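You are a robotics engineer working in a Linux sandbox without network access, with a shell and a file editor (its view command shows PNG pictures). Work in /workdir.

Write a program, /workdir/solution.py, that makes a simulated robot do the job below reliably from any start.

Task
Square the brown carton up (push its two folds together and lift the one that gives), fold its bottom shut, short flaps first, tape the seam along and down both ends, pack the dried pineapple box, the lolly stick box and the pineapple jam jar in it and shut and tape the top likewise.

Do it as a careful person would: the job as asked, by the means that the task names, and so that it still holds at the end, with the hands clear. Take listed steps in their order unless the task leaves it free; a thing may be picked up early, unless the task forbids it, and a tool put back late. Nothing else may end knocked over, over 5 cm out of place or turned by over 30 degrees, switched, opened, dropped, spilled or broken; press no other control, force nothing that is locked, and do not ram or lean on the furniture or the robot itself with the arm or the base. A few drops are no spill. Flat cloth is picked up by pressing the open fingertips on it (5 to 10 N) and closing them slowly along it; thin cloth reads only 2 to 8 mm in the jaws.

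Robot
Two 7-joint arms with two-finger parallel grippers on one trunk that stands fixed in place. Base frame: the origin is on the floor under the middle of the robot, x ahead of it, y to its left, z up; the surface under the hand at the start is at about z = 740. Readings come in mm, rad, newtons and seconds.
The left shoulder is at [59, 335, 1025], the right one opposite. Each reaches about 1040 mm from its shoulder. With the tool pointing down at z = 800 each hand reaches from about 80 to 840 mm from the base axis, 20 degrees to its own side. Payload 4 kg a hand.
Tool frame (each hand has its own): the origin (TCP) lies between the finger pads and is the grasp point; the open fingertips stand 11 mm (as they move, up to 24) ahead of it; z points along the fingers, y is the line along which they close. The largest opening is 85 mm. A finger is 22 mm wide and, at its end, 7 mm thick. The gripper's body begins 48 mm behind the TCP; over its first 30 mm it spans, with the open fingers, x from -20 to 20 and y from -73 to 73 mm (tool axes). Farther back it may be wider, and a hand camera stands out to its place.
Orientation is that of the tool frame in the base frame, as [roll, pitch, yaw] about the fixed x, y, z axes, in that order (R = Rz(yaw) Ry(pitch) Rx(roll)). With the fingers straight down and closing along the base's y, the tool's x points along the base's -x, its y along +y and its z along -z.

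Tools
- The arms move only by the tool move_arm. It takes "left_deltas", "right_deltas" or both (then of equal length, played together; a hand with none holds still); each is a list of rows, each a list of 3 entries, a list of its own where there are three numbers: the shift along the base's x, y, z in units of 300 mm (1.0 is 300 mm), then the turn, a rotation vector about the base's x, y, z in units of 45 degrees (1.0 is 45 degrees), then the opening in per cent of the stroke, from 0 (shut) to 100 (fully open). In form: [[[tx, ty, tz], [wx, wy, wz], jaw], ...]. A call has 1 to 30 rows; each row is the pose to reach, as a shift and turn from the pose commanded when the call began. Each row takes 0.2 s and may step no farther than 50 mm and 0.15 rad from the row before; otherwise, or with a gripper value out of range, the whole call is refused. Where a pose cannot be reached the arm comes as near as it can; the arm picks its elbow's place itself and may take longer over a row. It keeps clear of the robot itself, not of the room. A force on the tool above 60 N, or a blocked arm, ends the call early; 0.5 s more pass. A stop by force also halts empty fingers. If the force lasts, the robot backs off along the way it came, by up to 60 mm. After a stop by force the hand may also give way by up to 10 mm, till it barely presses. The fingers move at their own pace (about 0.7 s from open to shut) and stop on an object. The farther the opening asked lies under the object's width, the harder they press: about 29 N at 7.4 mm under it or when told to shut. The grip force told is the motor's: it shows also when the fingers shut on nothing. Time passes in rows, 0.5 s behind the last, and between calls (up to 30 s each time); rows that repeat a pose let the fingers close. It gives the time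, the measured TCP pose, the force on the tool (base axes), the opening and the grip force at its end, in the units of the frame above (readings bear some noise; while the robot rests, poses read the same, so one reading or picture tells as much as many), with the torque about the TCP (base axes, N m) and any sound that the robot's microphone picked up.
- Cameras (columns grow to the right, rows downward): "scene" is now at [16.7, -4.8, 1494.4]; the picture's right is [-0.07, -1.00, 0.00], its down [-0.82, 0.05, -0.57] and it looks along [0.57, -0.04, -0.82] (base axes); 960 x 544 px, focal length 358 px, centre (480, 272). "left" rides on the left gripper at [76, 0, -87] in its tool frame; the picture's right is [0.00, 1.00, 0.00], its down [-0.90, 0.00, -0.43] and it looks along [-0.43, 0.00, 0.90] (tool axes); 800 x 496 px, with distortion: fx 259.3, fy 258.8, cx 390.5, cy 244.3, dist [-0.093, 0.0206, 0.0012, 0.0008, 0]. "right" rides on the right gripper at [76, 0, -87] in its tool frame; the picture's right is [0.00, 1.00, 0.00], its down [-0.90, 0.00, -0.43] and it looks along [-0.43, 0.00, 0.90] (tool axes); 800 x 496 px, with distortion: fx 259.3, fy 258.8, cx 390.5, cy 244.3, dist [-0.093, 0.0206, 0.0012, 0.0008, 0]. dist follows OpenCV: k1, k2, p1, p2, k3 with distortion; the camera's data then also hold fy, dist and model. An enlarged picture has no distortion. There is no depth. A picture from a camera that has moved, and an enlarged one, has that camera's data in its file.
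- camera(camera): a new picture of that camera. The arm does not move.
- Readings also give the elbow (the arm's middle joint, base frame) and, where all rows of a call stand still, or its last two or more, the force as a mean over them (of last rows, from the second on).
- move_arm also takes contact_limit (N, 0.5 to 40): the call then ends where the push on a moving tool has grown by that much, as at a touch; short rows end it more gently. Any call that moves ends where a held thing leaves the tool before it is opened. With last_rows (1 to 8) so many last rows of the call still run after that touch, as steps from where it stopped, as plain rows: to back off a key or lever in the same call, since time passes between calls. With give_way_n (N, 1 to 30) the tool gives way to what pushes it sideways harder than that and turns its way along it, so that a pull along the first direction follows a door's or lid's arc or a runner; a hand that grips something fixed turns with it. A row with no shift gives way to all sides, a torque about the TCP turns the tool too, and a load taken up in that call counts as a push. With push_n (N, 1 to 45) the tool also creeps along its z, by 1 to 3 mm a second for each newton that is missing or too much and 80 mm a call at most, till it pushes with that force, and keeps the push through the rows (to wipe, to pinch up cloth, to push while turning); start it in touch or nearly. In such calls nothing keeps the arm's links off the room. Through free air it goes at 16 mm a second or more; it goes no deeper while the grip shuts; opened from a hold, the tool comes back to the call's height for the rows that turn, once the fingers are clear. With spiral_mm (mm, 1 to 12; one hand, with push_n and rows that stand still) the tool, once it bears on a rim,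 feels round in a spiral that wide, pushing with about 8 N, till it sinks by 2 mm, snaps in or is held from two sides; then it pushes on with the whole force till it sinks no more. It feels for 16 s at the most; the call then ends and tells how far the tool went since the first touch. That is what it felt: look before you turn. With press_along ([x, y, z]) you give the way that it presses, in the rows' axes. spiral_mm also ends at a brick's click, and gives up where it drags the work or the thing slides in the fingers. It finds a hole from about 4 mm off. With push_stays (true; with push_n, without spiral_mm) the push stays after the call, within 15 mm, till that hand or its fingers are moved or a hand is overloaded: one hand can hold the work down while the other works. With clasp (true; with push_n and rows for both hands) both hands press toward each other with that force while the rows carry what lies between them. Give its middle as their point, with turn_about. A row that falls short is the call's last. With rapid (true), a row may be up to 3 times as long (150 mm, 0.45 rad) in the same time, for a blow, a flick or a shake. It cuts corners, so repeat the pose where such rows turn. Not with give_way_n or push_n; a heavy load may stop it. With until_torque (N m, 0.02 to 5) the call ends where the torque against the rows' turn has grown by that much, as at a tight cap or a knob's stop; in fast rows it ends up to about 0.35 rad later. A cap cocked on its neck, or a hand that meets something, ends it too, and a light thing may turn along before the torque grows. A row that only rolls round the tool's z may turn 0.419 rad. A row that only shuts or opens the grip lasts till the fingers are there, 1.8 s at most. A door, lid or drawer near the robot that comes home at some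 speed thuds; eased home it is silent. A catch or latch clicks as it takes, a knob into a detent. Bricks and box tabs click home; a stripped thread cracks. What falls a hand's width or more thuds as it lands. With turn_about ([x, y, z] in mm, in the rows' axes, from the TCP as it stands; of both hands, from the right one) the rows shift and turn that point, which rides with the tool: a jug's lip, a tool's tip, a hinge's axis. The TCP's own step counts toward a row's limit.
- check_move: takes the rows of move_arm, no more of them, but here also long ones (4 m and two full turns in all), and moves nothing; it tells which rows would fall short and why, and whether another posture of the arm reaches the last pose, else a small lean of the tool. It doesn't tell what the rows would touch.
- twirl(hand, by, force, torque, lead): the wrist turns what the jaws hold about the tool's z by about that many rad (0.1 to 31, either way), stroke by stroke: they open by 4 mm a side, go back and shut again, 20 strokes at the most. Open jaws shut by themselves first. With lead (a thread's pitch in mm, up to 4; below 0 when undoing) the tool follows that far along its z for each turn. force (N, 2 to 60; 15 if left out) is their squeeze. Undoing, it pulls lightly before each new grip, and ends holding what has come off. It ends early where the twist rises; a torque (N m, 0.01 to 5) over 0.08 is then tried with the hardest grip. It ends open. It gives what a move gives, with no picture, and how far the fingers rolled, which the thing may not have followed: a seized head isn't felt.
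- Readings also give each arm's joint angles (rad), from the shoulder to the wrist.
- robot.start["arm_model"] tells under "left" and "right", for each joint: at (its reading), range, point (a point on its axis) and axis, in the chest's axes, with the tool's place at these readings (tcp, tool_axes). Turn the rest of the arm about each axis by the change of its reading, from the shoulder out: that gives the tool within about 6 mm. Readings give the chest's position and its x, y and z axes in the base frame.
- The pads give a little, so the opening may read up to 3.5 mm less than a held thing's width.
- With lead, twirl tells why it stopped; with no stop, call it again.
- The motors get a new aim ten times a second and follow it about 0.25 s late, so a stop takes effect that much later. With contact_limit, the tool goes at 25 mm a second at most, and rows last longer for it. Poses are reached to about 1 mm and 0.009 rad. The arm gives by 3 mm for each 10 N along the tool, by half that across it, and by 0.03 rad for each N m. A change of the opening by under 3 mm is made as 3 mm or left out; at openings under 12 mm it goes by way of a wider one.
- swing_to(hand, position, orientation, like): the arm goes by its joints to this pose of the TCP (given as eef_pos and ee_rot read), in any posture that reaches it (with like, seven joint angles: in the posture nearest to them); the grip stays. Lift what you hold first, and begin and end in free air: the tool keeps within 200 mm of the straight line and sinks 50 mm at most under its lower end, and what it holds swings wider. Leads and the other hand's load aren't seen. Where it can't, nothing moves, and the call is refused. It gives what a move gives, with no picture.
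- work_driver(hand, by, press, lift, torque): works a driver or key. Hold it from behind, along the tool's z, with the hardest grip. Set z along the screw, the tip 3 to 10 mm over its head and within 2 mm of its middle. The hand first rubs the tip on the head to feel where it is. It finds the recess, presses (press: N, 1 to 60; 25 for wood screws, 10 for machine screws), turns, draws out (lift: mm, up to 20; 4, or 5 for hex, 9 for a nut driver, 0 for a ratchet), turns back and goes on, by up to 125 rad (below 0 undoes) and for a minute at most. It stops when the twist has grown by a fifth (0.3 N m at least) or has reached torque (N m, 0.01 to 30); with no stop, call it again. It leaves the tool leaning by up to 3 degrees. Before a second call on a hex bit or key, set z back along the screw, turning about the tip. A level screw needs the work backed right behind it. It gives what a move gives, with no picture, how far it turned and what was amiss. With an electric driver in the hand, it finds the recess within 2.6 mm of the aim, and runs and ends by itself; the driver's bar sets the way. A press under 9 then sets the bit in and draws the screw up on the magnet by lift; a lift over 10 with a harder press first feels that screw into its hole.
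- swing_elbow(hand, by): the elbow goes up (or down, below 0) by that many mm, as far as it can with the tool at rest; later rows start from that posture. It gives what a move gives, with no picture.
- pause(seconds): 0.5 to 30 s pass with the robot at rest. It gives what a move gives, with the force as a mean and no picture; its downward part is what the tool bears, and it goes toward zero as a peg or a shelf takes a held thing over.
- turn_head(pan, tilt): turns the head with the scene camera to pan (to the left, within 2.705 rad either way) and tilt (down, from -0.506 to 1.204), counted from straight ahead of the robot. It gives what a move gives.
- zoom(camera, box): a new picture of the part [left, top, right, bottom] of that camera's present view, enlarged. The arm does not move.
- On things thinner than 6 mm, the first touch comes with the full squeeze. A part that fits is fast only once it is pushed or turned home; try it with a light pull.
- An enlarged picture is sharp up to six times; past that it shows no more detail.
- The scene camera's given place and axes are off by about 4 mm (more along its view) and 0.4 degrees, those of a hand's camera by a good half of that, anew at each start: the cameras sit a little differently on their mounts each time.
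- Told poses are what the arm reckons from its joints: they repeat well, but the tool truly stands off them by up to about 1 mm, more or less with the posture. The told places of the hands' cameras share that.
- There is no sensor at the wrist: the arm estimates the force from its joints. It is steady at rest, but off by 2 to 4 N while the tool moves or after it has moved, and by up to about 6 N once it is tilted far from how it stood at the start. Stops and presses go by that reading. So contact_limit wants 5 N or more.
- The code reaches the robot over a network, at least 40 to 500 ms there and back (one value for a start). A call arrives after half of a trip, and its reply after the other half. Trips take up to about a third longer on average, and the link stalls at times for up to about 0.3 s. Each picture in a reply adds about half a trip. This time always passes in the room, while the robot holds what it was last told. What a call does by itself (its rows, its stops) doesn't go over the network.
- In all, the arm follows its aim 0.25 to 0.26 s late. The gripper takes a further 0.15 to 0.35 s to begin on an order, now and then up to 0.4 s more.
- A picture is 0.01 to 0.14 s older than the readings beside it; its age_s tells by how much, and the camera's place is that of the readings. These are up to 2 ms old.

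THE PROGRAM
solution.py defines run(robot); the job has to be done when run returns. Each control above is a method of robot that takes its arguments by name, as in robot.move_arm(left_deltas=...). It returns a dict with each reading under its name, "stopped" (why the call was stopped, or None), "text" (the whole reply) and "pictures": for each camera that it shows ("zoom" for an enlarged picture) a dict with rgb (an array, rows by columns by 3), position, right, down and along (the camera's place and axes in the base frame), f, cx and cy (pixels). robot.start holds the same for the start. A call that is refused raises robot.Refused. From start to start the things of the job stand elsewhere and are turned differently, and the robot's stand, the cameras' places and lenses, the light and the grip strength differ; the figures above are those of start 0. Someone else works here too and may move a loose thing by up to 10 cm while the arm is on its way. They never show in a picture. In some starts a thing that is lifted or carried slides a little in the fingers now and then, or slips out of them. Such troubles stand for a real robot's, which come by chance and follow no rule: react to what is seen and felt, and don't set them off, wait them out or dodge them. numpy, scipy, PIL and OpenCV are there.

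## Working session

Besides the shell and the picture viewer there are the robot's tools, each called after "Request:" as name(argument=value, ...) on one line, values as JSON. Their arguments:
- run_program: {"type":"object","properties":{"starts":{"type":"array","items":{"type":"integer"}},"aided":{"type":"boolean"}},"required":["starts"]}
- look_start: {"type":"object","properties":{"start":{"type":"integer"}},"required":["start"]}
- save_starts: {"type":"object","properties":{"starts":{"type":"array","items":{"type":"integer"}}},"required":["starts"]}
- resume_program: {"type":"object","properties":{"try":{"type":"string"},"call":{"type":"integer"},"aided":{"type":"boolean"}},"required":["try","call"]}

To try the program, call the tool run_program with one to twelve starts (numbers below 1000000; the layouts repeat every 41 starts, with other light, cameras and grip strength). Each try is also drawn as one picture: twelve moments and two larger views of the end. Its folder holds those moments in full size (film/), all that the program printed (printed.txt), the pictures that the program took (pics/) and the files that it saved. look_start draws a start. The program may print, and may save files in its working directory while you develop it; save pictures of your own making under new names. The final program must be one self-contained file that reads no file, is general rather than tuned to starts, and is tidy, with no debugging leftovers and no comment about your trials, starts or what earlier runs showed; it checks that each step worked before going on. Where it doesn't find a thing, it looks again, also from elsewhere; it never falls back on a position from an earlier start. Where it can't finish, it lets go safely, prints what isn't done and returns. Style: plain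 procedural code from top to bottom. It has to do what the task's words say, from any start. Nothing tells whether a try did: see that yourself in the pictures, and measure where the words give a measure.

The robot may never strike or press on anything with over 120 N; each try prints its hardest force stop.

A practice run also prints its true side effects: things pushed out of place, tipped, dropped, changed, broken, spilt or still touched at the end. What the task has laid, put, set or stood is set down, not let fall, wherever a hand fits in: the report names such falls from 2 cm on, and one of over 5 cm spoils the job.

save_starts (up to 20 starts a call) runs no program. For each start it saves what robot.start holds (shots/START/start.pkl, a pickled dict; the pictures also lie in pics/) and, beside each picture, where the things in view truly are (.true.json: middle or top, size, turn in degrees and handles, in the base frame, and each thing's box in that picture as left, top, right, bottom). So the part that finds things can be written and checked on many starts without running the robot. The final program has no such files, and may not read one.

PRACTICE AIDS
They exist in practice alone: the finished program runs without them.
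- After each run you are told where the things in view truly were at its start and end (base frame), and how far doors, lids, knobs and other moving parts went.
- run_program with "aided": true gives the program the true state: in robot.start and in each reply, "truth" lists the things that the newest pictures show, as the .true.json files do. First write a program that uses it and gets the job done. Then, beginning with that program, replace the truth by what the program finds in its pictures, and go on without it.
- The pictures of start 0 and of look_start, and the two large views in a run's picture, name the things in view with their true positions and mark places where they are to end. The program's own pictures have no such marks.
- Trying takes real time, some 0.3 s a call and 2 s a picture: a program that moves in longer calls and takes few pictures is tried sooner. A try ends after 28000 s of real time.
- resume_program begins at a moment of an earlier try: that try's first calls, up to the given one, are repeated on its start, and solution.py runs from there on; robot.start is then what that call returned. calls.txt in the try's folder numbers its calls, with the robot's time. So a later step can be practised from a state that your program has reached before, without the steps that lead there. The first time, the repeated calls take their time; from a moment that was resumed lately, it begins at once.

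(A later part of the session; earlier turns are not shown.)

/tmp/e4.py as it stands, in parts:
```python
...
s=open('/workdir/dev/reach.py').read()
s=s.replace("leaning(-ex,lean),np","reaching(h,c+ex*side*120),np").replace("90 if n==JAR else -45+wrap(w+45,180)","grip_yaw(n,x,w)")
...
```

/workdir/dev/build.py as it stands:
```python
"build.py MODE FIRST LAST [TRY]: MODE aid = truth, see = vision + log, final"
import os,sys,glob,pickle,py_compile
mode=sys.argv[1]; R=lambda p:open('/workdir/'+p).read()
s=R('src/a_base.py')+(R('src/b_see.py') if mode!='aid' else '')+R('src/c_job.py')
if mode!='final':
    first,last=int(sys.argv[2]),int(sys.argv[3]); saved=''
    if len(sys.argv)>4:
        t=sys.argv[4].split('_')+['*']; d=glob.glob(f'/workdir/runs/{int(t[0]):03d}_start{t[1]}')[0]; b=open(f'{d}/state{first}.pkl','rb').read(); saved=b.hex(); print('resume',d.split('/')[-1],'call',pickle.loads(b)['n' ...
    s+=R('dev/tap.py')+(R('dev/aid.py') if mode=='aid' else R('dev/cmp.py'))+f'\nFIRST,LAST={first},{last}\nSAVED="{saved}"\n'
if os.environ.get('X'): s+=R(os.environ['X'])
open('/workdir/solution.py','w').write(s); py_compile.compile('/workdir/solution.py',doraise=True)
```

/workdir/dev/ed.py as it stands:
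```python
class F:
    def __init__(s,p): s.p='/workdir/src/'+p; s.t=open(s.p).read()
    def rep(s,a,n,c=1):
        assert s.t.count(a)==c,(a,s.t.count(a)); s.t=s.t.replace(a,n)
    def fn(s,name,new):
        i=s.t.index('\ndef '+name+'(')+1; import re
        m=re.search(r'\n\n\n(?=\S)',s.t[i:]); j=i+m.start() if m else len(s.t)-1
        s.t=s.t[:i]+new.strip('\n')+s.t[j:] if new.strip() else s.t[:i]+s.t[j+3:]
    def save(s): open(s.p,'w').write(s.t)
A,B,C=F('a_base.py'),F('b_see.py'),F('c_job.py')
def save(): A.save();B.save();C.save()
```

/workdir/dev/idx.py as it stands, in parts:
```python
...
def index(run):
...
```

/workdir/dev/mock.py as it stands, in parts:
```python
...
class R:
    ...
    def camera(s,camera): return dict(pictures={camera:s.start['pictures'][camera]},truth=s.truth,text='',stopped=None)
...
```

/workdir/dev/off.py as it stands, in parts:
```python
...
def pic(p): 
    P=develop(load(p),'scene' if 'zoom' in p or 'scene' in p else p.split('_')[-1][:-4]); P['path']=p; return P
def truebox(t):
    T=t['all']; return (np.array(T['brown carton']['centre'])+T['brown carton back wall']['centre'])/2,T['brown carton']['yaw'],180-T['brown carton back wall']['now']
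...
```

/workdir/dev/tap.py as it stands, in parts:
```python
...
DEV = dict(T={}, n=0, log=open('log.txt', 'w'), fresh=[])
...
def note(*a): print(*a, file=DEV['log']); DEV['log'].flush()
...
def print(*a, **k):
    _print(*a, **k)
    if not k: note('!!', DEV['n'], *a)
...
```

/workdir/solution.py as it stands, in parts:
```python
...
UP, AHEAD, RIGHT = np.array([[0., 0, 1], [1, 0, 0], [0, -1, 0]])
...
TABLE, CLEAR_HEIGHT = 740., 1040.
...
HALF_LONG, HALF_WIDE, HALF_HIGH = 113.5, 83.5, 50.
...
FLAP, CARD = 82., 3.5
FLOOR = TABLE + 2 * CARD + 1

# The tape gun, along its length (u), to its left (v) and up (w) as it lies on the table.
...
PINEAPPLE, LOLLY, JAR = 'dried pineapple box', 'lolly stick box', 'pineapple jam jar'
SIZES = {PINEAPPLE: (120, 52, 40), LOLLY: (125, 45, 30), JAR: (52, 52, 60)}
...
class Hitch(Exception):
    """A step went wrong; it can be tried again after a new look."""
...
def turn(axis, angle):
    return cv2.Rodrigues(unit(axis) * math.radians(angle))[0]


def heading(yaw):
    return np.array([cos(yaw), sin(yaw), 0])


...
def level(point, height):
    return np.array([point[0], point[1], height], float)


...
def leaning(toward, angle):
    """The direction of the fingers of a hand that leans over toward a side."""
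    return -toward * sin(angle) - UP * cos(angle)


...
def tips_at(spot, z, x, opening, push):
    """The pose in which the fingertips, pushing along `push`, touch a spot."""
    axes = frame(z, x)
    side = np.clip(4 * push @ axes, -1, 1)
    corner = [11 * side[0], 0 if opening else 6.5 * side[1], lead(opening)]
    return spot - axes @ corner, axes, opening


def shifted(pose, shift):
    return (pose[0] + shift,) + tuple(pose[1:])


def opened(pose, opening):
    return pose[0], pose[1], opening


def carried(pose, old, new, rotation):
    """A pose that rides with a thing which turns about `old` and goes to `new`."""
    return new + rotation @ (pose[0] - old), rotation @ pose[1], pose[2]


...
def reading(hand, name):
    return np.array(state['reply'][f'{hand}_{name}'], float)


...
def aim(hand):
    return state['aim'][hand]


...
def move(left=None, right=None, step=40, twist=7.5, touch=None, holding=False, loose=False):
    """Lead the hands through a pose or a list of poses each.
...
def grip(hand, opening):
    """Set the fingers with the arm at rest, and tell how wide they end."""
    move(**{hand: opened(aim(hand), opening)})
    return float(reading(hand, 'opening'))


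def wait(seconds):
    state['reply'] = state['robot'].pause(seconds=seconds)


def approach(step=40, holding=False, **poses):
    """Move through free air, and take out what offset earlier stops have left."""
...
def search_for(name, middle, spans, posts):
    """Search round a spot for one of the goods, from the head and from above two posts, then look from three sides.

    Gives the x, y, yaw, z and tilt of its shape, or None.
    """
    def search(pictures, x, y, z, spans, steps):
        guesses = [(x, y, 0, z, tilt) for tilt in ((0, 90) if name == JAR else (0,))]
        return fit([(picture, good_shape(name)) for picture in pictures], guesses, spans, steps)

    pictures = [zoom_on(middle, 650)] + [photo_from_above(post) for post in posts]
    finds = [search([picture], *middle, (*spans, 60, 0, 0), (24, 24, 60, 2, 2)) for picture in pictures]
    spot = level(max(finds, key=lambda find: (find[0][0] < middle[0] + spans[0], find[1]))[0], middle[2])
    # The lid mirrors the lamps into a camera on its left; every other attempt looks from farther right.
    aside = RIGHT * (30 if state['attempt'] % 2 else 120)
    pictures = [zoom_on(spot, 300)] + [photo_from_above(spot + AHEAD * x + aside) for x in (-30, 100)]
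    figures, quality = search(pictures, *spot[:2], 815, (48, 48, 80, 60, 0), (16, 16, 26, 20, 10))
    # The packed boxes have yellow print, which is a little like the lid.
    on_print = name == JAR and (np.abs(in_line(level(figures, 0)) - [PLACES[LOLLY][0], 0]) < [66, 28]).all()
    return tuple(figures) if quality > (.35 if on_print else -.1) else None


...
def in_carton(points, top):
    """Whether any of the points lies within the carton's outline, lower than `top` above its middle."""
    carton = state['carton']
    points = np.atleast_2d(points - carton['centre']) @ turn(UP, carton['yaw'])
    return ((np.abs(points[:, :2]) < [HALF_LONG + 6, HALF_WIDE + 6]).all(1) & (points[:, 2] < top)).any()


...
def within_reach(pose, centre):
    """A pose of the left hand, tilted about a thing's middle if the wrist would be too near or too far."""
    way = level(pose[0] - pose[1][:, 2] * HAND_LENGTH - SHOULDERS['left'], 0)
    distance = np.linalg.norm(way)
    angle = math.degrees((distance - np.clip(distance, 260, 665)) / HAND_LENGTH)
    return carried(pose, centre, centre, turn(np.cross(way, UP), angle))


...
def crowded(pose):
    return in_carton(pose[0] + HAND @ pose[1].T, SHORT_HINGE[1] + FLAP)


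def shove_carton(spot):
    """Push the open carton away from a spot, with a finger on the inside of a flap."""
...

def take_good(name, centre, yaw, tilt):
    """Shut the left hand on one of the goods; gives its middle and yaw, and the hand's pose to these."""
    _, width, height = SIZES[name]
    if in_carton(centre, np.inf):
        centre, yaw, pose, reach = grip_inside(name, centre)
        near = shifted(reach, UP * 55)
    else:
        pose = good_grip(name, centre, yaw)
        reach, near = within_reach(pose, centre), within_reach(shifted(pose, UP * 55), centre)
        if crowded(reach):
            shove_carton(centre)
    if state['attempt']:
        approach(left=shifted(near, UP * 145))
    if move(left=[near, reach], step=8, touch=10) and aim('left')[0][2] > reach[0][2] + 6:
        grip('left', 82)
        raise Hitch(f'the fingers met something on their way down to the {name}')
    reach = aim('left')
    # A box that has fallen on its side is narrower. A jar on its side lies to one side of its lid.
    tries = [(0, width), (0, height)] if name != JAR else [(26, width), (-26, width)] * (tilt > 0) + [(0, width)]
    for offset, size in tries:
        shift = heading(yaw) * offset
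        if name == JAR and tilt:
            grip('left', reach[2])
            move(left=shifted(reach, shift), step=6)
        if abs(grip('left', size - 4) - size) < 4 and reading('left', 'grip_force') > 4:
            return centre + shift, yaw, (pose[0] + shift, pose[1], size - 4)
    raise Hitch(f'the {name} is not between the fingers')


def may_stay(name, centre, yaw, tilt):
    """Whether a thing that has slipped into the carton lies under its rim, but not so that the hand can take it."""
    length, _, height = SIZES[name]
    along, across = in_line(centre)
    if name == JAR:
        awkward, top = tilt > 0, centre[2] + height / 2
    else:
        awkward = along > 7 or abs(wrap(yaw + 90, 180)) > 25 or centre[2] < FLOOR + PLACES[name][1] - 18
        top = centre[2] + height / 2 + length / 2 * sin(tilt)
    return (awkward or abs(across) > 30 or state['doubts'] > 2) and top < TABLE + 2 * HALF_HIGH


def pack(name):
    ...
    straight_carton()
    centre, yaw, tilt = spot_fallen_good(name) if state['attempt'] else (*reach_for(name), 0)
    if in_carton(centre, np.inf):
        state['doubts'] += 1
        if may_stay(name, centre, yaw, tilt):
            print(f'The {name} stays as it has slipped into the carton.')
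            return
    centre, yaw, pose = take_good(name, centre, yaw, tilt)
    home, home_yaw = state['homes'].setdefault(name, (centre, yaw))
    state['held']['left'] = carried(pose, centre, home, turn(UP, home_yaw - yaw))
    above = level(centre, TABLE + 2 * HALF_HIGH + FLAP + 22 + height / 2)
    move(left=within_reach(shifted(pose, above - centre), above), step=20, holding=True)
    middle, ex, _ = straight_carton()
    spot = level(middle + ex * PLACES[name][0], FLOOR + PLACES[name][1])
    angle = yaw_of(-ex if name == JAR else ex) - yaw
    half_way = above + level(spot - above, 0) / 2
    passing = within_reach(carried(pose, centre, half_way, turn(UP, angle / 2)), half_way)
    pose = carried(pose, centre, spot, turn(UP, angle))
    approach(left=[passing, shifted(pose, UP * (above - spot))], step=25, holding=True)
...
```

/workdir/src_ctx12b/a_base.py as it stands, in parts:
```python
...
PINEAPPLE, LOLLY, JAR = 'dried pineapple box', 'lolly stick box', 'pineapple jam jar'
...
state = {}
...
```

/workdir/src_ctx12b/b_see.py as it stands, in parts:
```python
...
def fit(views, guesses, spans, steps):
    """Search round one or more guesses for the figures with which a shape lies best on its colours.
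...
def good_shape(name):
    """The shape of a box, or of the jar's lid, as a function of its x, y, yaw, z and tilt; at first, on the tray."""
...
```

View /tmp/m573.png

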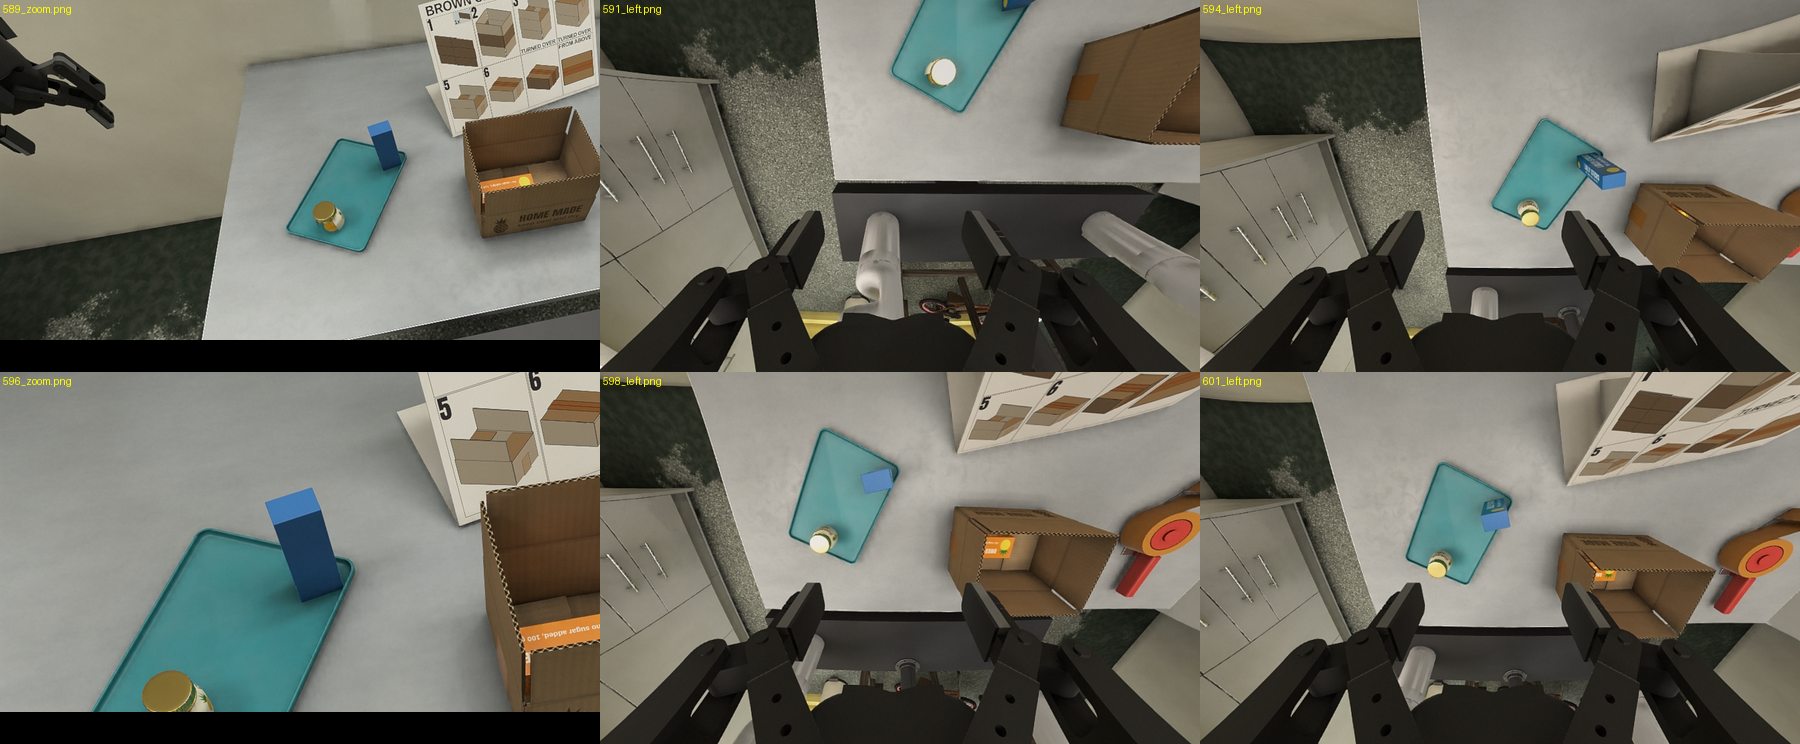

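View /tmp/m.png

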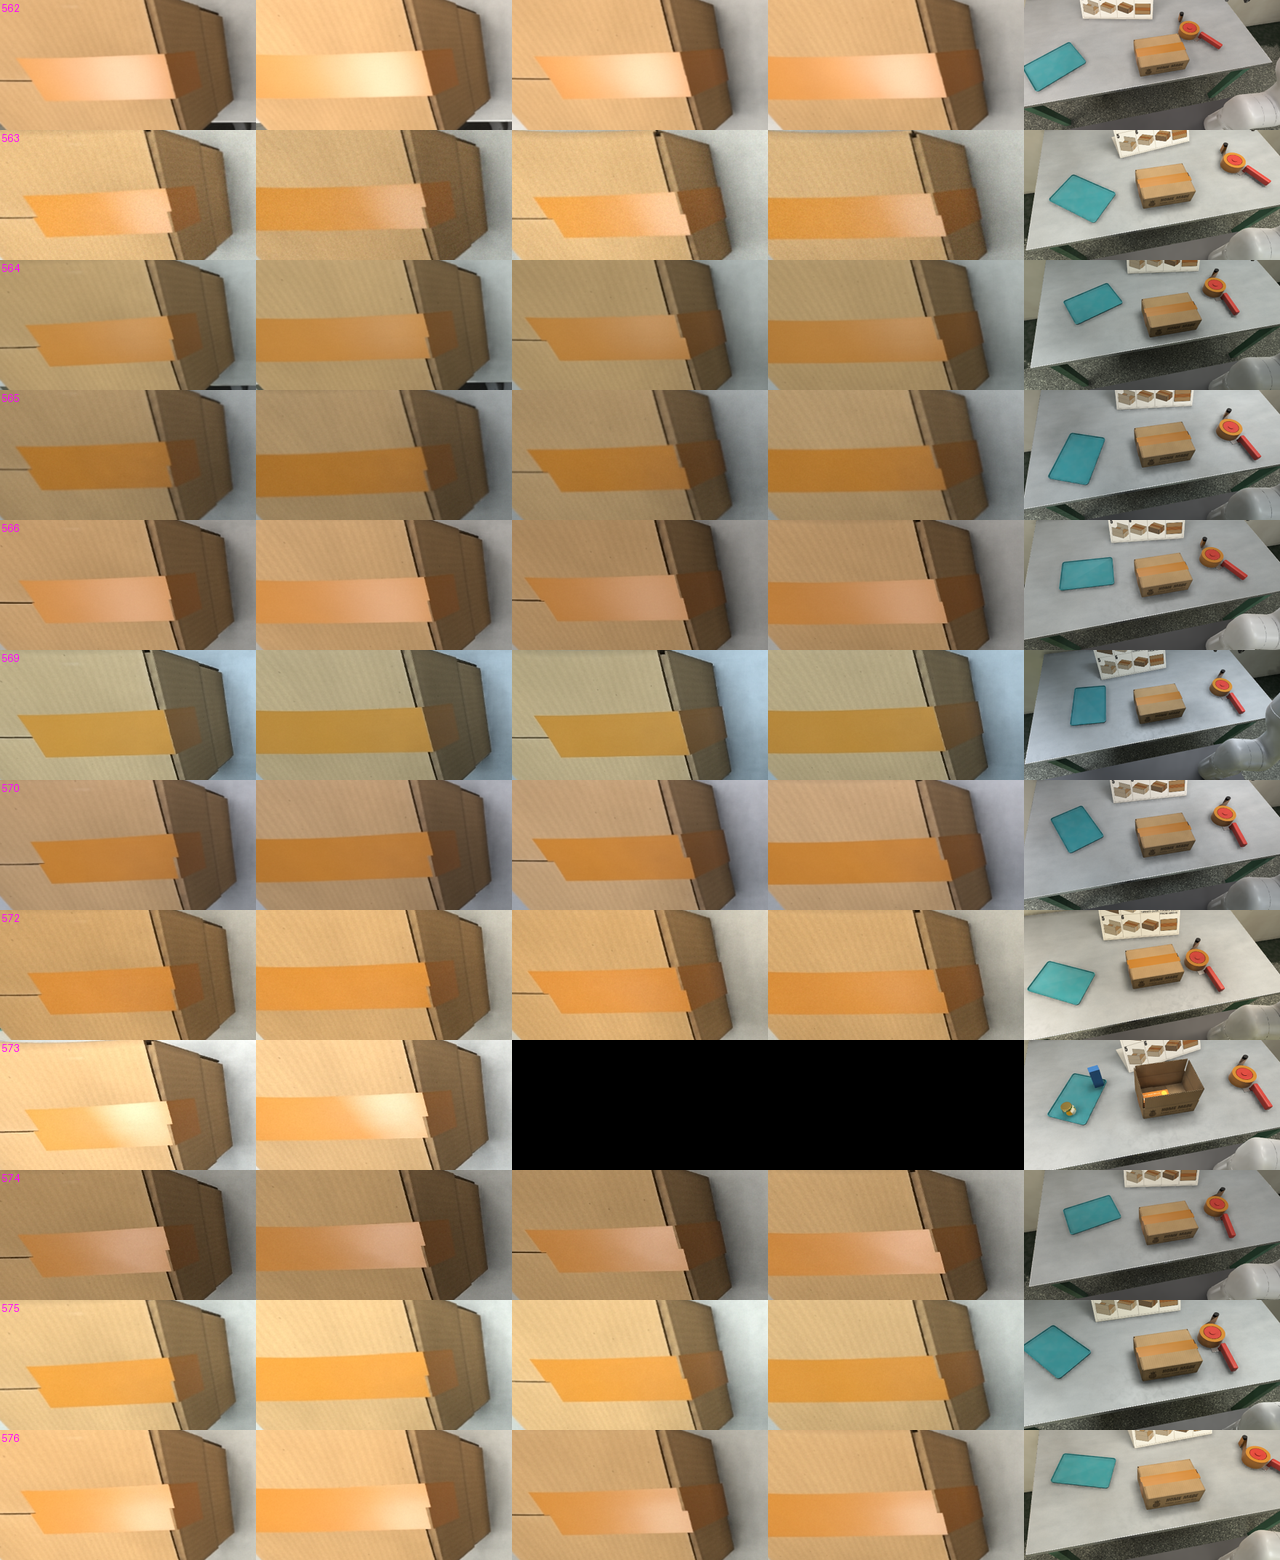

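```bash
cd /workdir && cat dev/idx.py; grep -l "SPOT" runs/0[67]*_start*/log.txt | while read f; do n=$(grep -c "While trying to pack the \(lolly\|dried\)" $f); [ $n -gt 0 ] && echo $f $n; done
```

```text
"index of pictures in a run: (png, t-json dict)"
import glob,json,os,re
def index(run):
    d=glob.glob('/workdir/runs/'+run)[0]
    pics=sorted(p for p in glob.glob(d+'/pics/*.png') if not os.path.basename(p).startswith('000_')); num=lambda p:int(re.search(r'\d+',os.path.basename(p)).group()); pics.sort(key=num)
    ts=sorted(glob.glob(d+'/t[0-9]*.json'),key=num)
    out=[]; T=[json.load(open(t)) for t in ts]
    # turn_head also gives a scene picture
    while len(pics)>len(T) and pics[0].endswith('scene.png') and pics[1].endswith('scene.png'): pics.pop(0)
    for p,t,n in zip(pics,T,ts): t['n']=num(n); out.append((p,t))
    return out
if __name__=='__main__':
    import sys
    for p,t in index(sys.argv[1]): print(os.path.basename(p),t['n'],t['where'])
runs/065_start138/log.txt 8
runs/065_start157/log.txt 9
runs/065_start175/log.txt 8
runs/065_start177/log.txt 9
```

```bash
cd /workdir && cat > /tmp/o.py <<'E'
import sys; sys.path.insert(0,'dev')
from off import *
import glob
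state['seen']={'carton':np.array([429,-202,-90.,90])}
def search(name, pictures, x, y, z, spans, steps, tilts):
    return fit([(p, good_shape(name)) for p in pictures], [(x, y, 0, z, t) for t in tilts], spans, steps)
f=sorted(glob.glob('runs/080_start573/pics/*.png'))
names=[p.split('/')[-1] for p in f]; print(names[-52:-26])
P=[pic(p) for p in f[-12:]]
for p in P[:3]+P[6:9]:
    print(p['path'][-14:], search(LOLLY,[p],470,70,785,(260,480,60,0,0),(24,24,60,2,2),(0,90)))
for t in ((0,),(90,)): print(t, search(LOLLY,P[-3:],585,85,815,(48,48,80,60,0),(16,16,26,20,10),t))
E
time python3 /tmp/o.py
```

```text
['467_zoom.png', '469_right.png', '472_right.png', '474_zoom.png', '476_left.png', '479_left.png', '481_zoom.png', '483_left.png', '486_left.png', '488_zoom.png', '491_left.png', '494_left.png', '498_zoom.png', '499_zoom.png', '501_right.png', '504_right.png', '506_zoom.png', '508_right.png', '511_right.png', '520_zoom.png', '521_zoom.png', '523_right.png', '526_right.png', '528_zoom.png', '530_left.png', '533_left.png']
s/575_zoom.png (array([594.9,  76.9,  11. , 785.9,  89.8]), np.float64(0.9617837509761775))
/577_right.png (array([581.2, 101.6, -49.6, 784. ,  91.9]), np.float64(0.6960395768216584))
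/580_right.png (array([567.2, 100.5,  10.5, 786.1,  89.6]), np.float64(0.7374418658004347))
s/589_zoom.png (array([595.8,  77.1,  11.7, 785.2,  89.9]), np.float64(0.9570191431761712))
s/591_left.png (array([ 350., -410.,    0.,  785.,    0.]), -1)
s/594_left.png (array([566.5,  59.7,  16.9, 786.1,  90. ]), np.float64(0.6752032864521316))
(0,) (array([586.5,  78.4,   2.3, 748.1,   6.2]), np.float64(-0.23464980669679414))
(90,) (array([572.5,  76.4,  13.5, 812.5,  83.3]), np.float64(0.7348173144266145))
real	0m6.402s
user	0m6.153s
sys	0m0.315s
```

```bash
cd /workdir && cat > /tmp/o.py <<'E'
import sys; sys.path.insert(0,'dev')
from off import *
import re
def search(name, pictures, x, y, z, spans, steps, tilts):
    return fit([(p, good_shape(name)) for p in pictures], [(x, y, 0, z, t) for t in tilts], spans, steps)
for run in ('065_start138','065_start157','065_start175','065_start177'):
    I=index(run); log=open(f'runs/{run}/log.txt').read().split('\n'); which=None
    for l in log:
        m=re.search(r'While trying to pack the (lolly|dried|pineapple jam)',l)
        if m: which={'lolly':LOLLY,'dried':PINEAPPLE}.get(m.group(1))
        m=re.match(r'(\d+) SPOT \[(.*?)\] (.*)',l)
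        if m and which:
            n=int(m.group(1)); s=np.array(m.group(2).split(),float); three=[(p,t) for p,t in I if t['n']<=n][-6:]
            c,y,_=truebox(three[0][1]) if 'brown carton back wall' in three[0][1]['all'] else (np.array([430,-200,790]),-90,0)
            state['seen']={'carton':np.array([c[0],c[1],-90.,90])}
            P=[pic(p) for p,t in three]
            fs=[search(which,[p],470,70,785,(260,480,60,0,0),(24,24,60,2,2),(0,90)) for p in P[:3]]
            b=max(fs,key=lambda f:(f[0][0]<730,f[1]))
            r=search(which,P[3:],*s[:2],815,(48,48,80,60,0),(16,16,26,20,10),(0,90))
            print(run[-3:],n,which[:3],'first',b[0][[0,1,4]].round(),round(b[1],2),'| both',r[0].round(),round(r[1],2),'| was',m.group(3)[:48])
E
time python3 /tmp/o.py 2>&1 | cut -c1-190
```

```text
Traceback (most recent call last):
  File "/tmp/o.py", line 17, in <module>
    fs=[search(which,[p],470,70,785,(260,480,60,0,0),(24,24,60,2,2),(0,90)) for p in P[:3]]
        ~~~~~~^^^^^^^^^^^^^^^^^^^^^^^^^^^^^^^^^^^^^^^^^^^^^^^^^^^^^^^^^^^^^
  File "/tmp/o.py", line 5, in search
    return fit([(p, good_shape(name)) for p in pictures], [(x, y, 0, z, t) for t in tilts], spans, steps)
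  File "<string>", line 406, in fit
  File "<string>", line 375, in likeness
  File "<string>", line 682, in carton_model
KeyError: 'carton'
real	0m1.240s
user	0m1.088s
sys	0m0.170s
```

```bash
cd /workdir && sed -i "s/^import re$/import re\nstate['carton']=dict(angle=90,roll=270,shut=1,flaps=90,upright=[])/" /tmp/o.py && time python3 /tmp/o.py 2>&1 | cut -c1-190
```

```text
138 271 dri first [491. -24.  90.] 0.91 | both [496. -28. -59. 802.  90.] 0.74 | was 9 9 true [495 -26 800]y31t90 lol[410 186 759]y-9
138 305 dri first [458.  28.   3.] 0.85 | both [449.  42. -55. 772.  -1.] 0.88 | was -55 5 true [449  41 766]y125t174 lol[410 186 759
138 335 dri first [ 427. -181.    4.] 0.86 | both [ 427. -180.  -83.  773.   -4.] 0.65 | was -83 3 true [425 -177  767]y96t177 lol[410 186 75
138 365 dri first [ 429. -188.    1.] 0.81 | both [ 427. -189.  -88.  773.    0.] 0.7 | was -89 6 true [425 -186  767]y91t180 lol[410 186 75
138 410 lol first [399. -39.  -0.] 0.34 | both [410. -41. -77. 762.  -1.] 0.46 | was -77 1 true [408 -36 755]y-77t0 pin[573 160 774]y
138 450 lol first [424. 162.  -6.] 0.67 | both [411. 189.  81. 768.   0.] 0.54 | was -99 1 true [410 187 759]y-99t0 pin[573 160 774]y
138 478 lol first [437.  33.   1.] 0.56 | both [422.  52. -52. 768.  -2.] 0.3 | was -51 4 true [423  49 761]y-51t6 pin[573 160 774]y
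138 508 lol first [ 402. -194.    0.] 0.23 | both [ 424. -160.  -43.  776.   89.] 0.07 | was -80 5 true [426 -191  801]y-83t4 pin[573 160 774
157 266 dri first [514. -95.   0.] 0.39 | both [528. -96.  24. 758.  -1.] 0.26 | was 25 4 true [528 -94 766]y-157t90 lol[460 140 759]
157 297 dri first [ 418. -218.   84.] 0.51 | both [ 741. -426.   20.  774.   95.] 0.15 | was -97 2 true [422 -240  773]y102t90 lol[460 140 75
157 316 dri first [ 418. -219.   84.] 0.46 | both [ 742. -424.   21.  785.   95.] 0.17 | was -98 2 true [422 -240  773]y102t90 lol[460 140 75
157 335 dri first [ 418. -219.   83.] 0.48 | both [ 415. -215.   13.  768.   89.] 0.19 | was -77 4 true [422 -240  773]y102t90 lol[460 140 75
157 366 dri first [ 419. -216.   84.] 0.5 | both [ 424. -235.  -68.  773.    4.] 0.15 | was -67 3 true [426 -235  773]y109t90 lol[460 140 75
157 412 lol first [415. -86.   1.] 0.46 | both [431. -87. -55. 754.   3.] 0.67 | was -55 3 true [431 -85 755]y125t0 pin[536  -6 774]y
157 452 lol first [457. 116.   1.] 0.6 | both [457. 142.  27. 761.   1.] 0.64 | was 27 0 true [458 140 759]y-153t0 pin[536  -6 774]y
157 480 lol first [458.  50.  -1.] 0.53 | both [471.  54. -10. 763.  -0.] 0.65 | was -10 0 true [472  52 763]y170t3 pin[536  -6 774]y
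157 510 lol first [ 433. -247.   -2.] 0.68 | both [ 436. -250.   54.  811.    1.] 0.43 | was -126 1 true [435 -249  812]y55t3 pin[536  -6 774
175 247 dri first [461.  90.  -7.] 0.79 | both [456. 100.  60. 763.   7.] 0.71 | was -120 5 true [453 100 770]y-120t171 lol[499 258 7
175 277 dri first [ 436. -183.    1.] 0.76 | both [ 434. -182.  -68.  777.   -5.] 0.7 | was -68 1 true [428 -182  767]y-69t180 lol[499 258 7
175 307 dri first [ 438. -181.    3.] 0.86 | both [ 439. -180.   87.  774.    3.] 0.67 | was -93 2 true [432 -180  767]y-94t180 lol[499 258 7
175 352 lol first [457.  13.   0.] 0.56 | both [474.   6. -71. 760.   1.] 0.67 | was -70 0 true [468   8 755]y110t0 pin[555 102 774]y
175 389 lol first [460.  -2.   1.] 0.56 | both [477. -10. -72. 759.  -1.] 0.67 | was -73 1 true [471  -9 755]y108t0 pin[555 102 774]y
175 429 lol first [488. 259.   1.] 0.65 | both [503. 258.  20. 764.   1.] 0.67 | was 20 2 true [499 258 759]y-160t0 pin[555 102 774]y
175 455 lol first [492. 258.   0.] 0.65 | both [506. 257.  19. 764.   2.] 0.66 | was 19 1 true [502 257 759]y-161t0 pin[555 102 774]y
175 485 lol first [ 465. -206.   -1.] 0.29 | both [ 438. -203.   88.  800.    4.] 0.3 | was -92 3 true [432 -204  800]y88t4 pin[555 102 774]
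177 258 dri first [456. -65.  -0.] 0.76 | both [463. -59.  56. 777.  -7.] 0.86 | was -124 6 true [460 -59 770]y56t174 lol[331  69 759
177 298 dri first [418.  32.  -8.] 0.74 | both [414.  35.  72. 769.  -3.] 0.78 | was -108 1 true [413  37 764]y72t180 lol[331  69 759
177 326 dri first [399. -70.  -0.] 0.73 | both [404. -65. -79. 772.  -2.] 0.86 | was -78 7 true [402 -63 769]y102t172 lol[331  69 759
177 366 dri first [407.  30.  -1.] 0.65 | both [415.  37.  73. 769.  -4.] 0.78 | was -107 1 true [413  39 764]y73t180 lol[331  69 759
177 394 dri first [426. -98.  -1.] 0.81 | both [433. -91.  82. 773.   3.] 0.87 | was -97 7 true [431 -89 768]y83t173 lol[331  69 759]
177 435 dri first [425.  33.   2.] 0.67 | both [416.  40.  72. 769.  -3.] 0.78 | was -108 0 true [414  42 764]y72t180 lol[331  69 759
177 480 lol first [429. -41.   1.] 0.81 | both [437. -34.  34. 773.   1.] 0.87 | was 34 4 true [434 -34 764]y34t175 pin[497  33 774]y
177 510 lol first [ 436. -224.    1.] 0.93 | both [ 440. -227.   87.  806.    0.] 0.73 | was -94 3 true [437 -228  802]y-94t177 pin[497  33 7
177 540 lol first [ 451. -227.    1.] 0.98 | both [ 451. -227.  -79.  809.    9.] 0.71 | was -78 0 true [449 -228  802]y-78t178 pin[497  33 7
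real	2m6.648s
user	2m4.432s
sys	0m1.032s
```

```bash
cd /workdir && cat > /tmp/e.py <<'E'
exec(open('dev/ed.py').read())
B.rep('''    def search(pictures, x, y, z, spans, steps):
        guesses = [(x, y, 0, z, tilt) for tilt in ((0, 90) if name == JAR else (0,))]
''','''    def search(pictures, x, y, z, spans, steps, tilts=(0, 90)):
        guesses = [(x, y, 0, z, tilt) for tilt in tilts]
''')
B.rep('''    figures, quality = search(pictures, *spot[:2], 815, (48, 48, 80, 60, 0), (16, 16, 26, 20, 10))
''','''    for tilts in ((0, 90), (0,)):
        figures, quality = search(pictures, *spot[:2], 815, (48, 48, 80, 60, 0), (16, 16, 26, 20, 10), tilts)
        # A box on end that would reach through the table is a lying one, half hidden.
        if name == JAR or figures[4] < 45 or figures[3] > TABLE + SIZES[name][0] / 2 - 10:
            break
''')
C.rep('''def take_good(name, centre, yaw, tilt):
''','''def reach_round(name, near, pose):
    """Lower the left hand's open fingers round one of the goods."""
    if state['attempt']:
        approach(left=shifted(near, UP * 145))
    if move(left=[near, pose], step=8, touch=10) and aim('left')[0][2] > pose[0][2] + 6:
        grip('left', 82)
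        raise Hitch(f'the fingers met something on their way down to the {name}')


def grasps(size):
    """Shut the left hand gently on something of a size, and tell whether it is there."""
    return abs(grip('left', size - 4) - size) < 4 and reading('left', 'grip_force') > 4


def take_good(name, centre, yaw, tilt):
''')
C.rep('''    if state['attempt']:
        approach(left=shifted(near, UP * 145))
    if move(left=[near, reach], step=8, touch=10) and aim('left')[0][2] > reach[0][2] + 6:
        grip('left', 82)
        raise Hitch(f'the fingers met something on their way down to the {name}')
    reach = aim('left')
''','''    reach_round(name, near, reach)
    reach = aim('left')
''')
C.rep('''        if abs(grip('left', size - 4) - size) < 4 and reading('left', 'grip_force') > 4:
''','''        if grasps(size):
''')
C.rep('''def may_stay(name''','''def lay_box(name, centre, yaw):
    """Take a box that stands on end, and lay it down where it came from, letting it swivel in the fingers."""
    length, width, _ = SIZES[name]
    upright = opened(tips_at(centre + UP * 17, -UP, heading(yaw), width, UP * 0), width + 22)
    pose = within_reach(upright, centre)
    if crowded(pose) and not in_carton(centre, np.inf):
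        shove_carton(centre)
    reach_round(name, within_reach(shifted(upright, UP * 60), centre), pose)
    if not grasps(width):
        raise Hitch(f'the {name} is not between the fingers')
    state['held']['left'] = aim('left')
    home, home_yaw = state['homes'][name]
    toward = heading(home_yaw) * math.copysign(1, heading(home_yaw) @ (np.array([450, 330, 0]) - home))
    lying = opened(tips_at(home + toward * 17, leaning(toward, 42), heading(home_yaw), width, UP * 0), width - 4)
    lift = UP * (ABOVE_FLAPS + length / 2 - centre[2])
    move(left=[shifted(aim('left'), lift), shifted(lying, UP * 260), shifted(lying, UP * 90)], step=20, holding=True)
    move(left=lying, step=3, touch=15)
    grip('left', width + 22)
    del state['held']['left']
    move(left=shifted(aim('left'), lying[1][:, 2] * -50 + UP * 40), step=12)


def may_stay(name''')
C.rep('''    if in_carton(centre, np.inf):
        state['doubts'] += 1
''','''    home, home_yaw = state['homes'].setdefault(name, (level(centre, TABLE + 4 + height / 2), yaw))
    if name != JAR and tilt > 60:
        lay_box(name, centre, yaw)
        raise Hitch(f'the {name} stood on end and had to be laid down first')
    if in_carton(centre, np.inf):
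        state['doubts'] += 1
''')
C.rep('''    home, home_yaw = state['homes'].setdefault(name, (centre, yaw))
''','')
C.rep("above = level(centre, TABLE + 2 * HALF_HIGH + FLAP + 22 + height / 2)","above = level(centre, ABOVE_FLAPS + height / 2)")
A.rep("FLOOR = TABLE + 2 * CARD + 1\n","FLOOR, ABOVE_FLAPS = TABLE + 2 * CARD + 1, TABLE + 2 * HALF_HIGH + FLAP + 22\n")
save()
E
python3 /tmp/e.py; python3 dev/build.py final; python3 dev/lint.py
cat > dev/xs.py <<'E'

# ---- stand the boxes on end, to practise laying them down
TODO = dict(left=[])
def goods_status(): return ' '.join(f"{n[:3]}{np.array(DEV['T'][n]['centre']).astype(int)}y{DEV['T'][n]['yaw']:.0f}t{DEV['T'][n]['tilt']}" for n in SIZES if n in DEV['T'])
def take_good(name, centre, yaw, tilt, _f=take_good):
    if name == JAR or not TODO['left'] or in_carton(centre, np.inf): return _f(name, centre, yaw, tilt)
    L, w, h = SIZES[name]; kind = TODO['left'].pop(0); c = heading(yaw)
    pose = tips_at(centre + c * 35 + UP * 0, leaning(c, 22), c, w, UP * 0)
    approach(left=shifted(opened(pose, w + 16), UP * 150)); move(left=opened(pose, w + 16), step=10, touch=10); grip('left', w - 6); pose = aim('left')
    move(left=shifted(pose, UP * 250), step=20)
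    home = state['homes'][name][0]; cc = state['carton']['centre']
    goal, to = {'home': (level(home, 744 + L / 2 + 3), -80), 'side': (level(cc + RIGHT * -150 + AHEAD * 60, 740 + L / 2 + 8), -95), 'far': (level(cc + AHEAD * 170 + RIGHT * -170, 740 + L / 2 + 8), -40), 'in': (level(cc + RIGHT * -30, 880), -90)}[kind]
    R = turn(UP, to - yaw) @ turn(np.cross(UP, c), -90); half = turn(UP, (to - yaw) / 2) @ turn(np.cross(UP, c), -45)
    end = carried(pose, centre, goal, R)
    move(left=[carried(pose, centre, level((centre + goal) / 2, 1010), half), carried(pose, centre, level(goal, 1010), R)], step=20)
    move(left=shifted(end, UP * 30), step=10); move(left=shifted(end, -UP * (0 if kind == 'in' else 12)), step=2, touch=6); grip('left', 80); wait(1)
    move(left=shifted(aim('left'), end[1][:, 2] * -70 + UP * 10), step=10); move(left=shifted(aim('left'), UP * 120)); state['robot'].camera(camera='left'); note(DEV['n'], 'DROP', kind, goods_status())
    raise Hitch('stood on end on purpose')
_carry = carry_out
def carry_out(task, step, *a):
    if step is pack and a[0] != JAR: TODO['left'] = {PINEAPPLE: ['far', 'in'], LOLLY: ['home', 'side', 'in']}[a[0]]
    r = _carry(task, step, *a)
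    if step is pack: note('PACKED' if r else 'FAILED', a[0], goods_status())
    return r or step is pack
def spot_fallen_good(name, _f=spot_fallen_good):
    r = _f(name); note(DEV['n'], 'SPOT', r[0], round(r[1]), round(r[2]), 'true', *[x for x in goods_status().replace('[ ', '[').split(name[:3])[1:]][:1]); return r
E
X=dev/xs.py python3 dev/build.py see 0 12
```

```text
lines 1618 long []
unused top ['run']
keys Counter({'carton': 25, 'held': 11, 'seen': 11, 'picture': 11, 'robot': 9, 'park': 8, 'reply': 7, 'station': 7, 'doubts': 5, 'mounts': 5, 'attempt': 5, 'aim': 4, 'gun home': 4, 'rips': 3, 'view': 2, 'homes': 2, 'arm_model': 1, 'gun taken': 1})
[]
```

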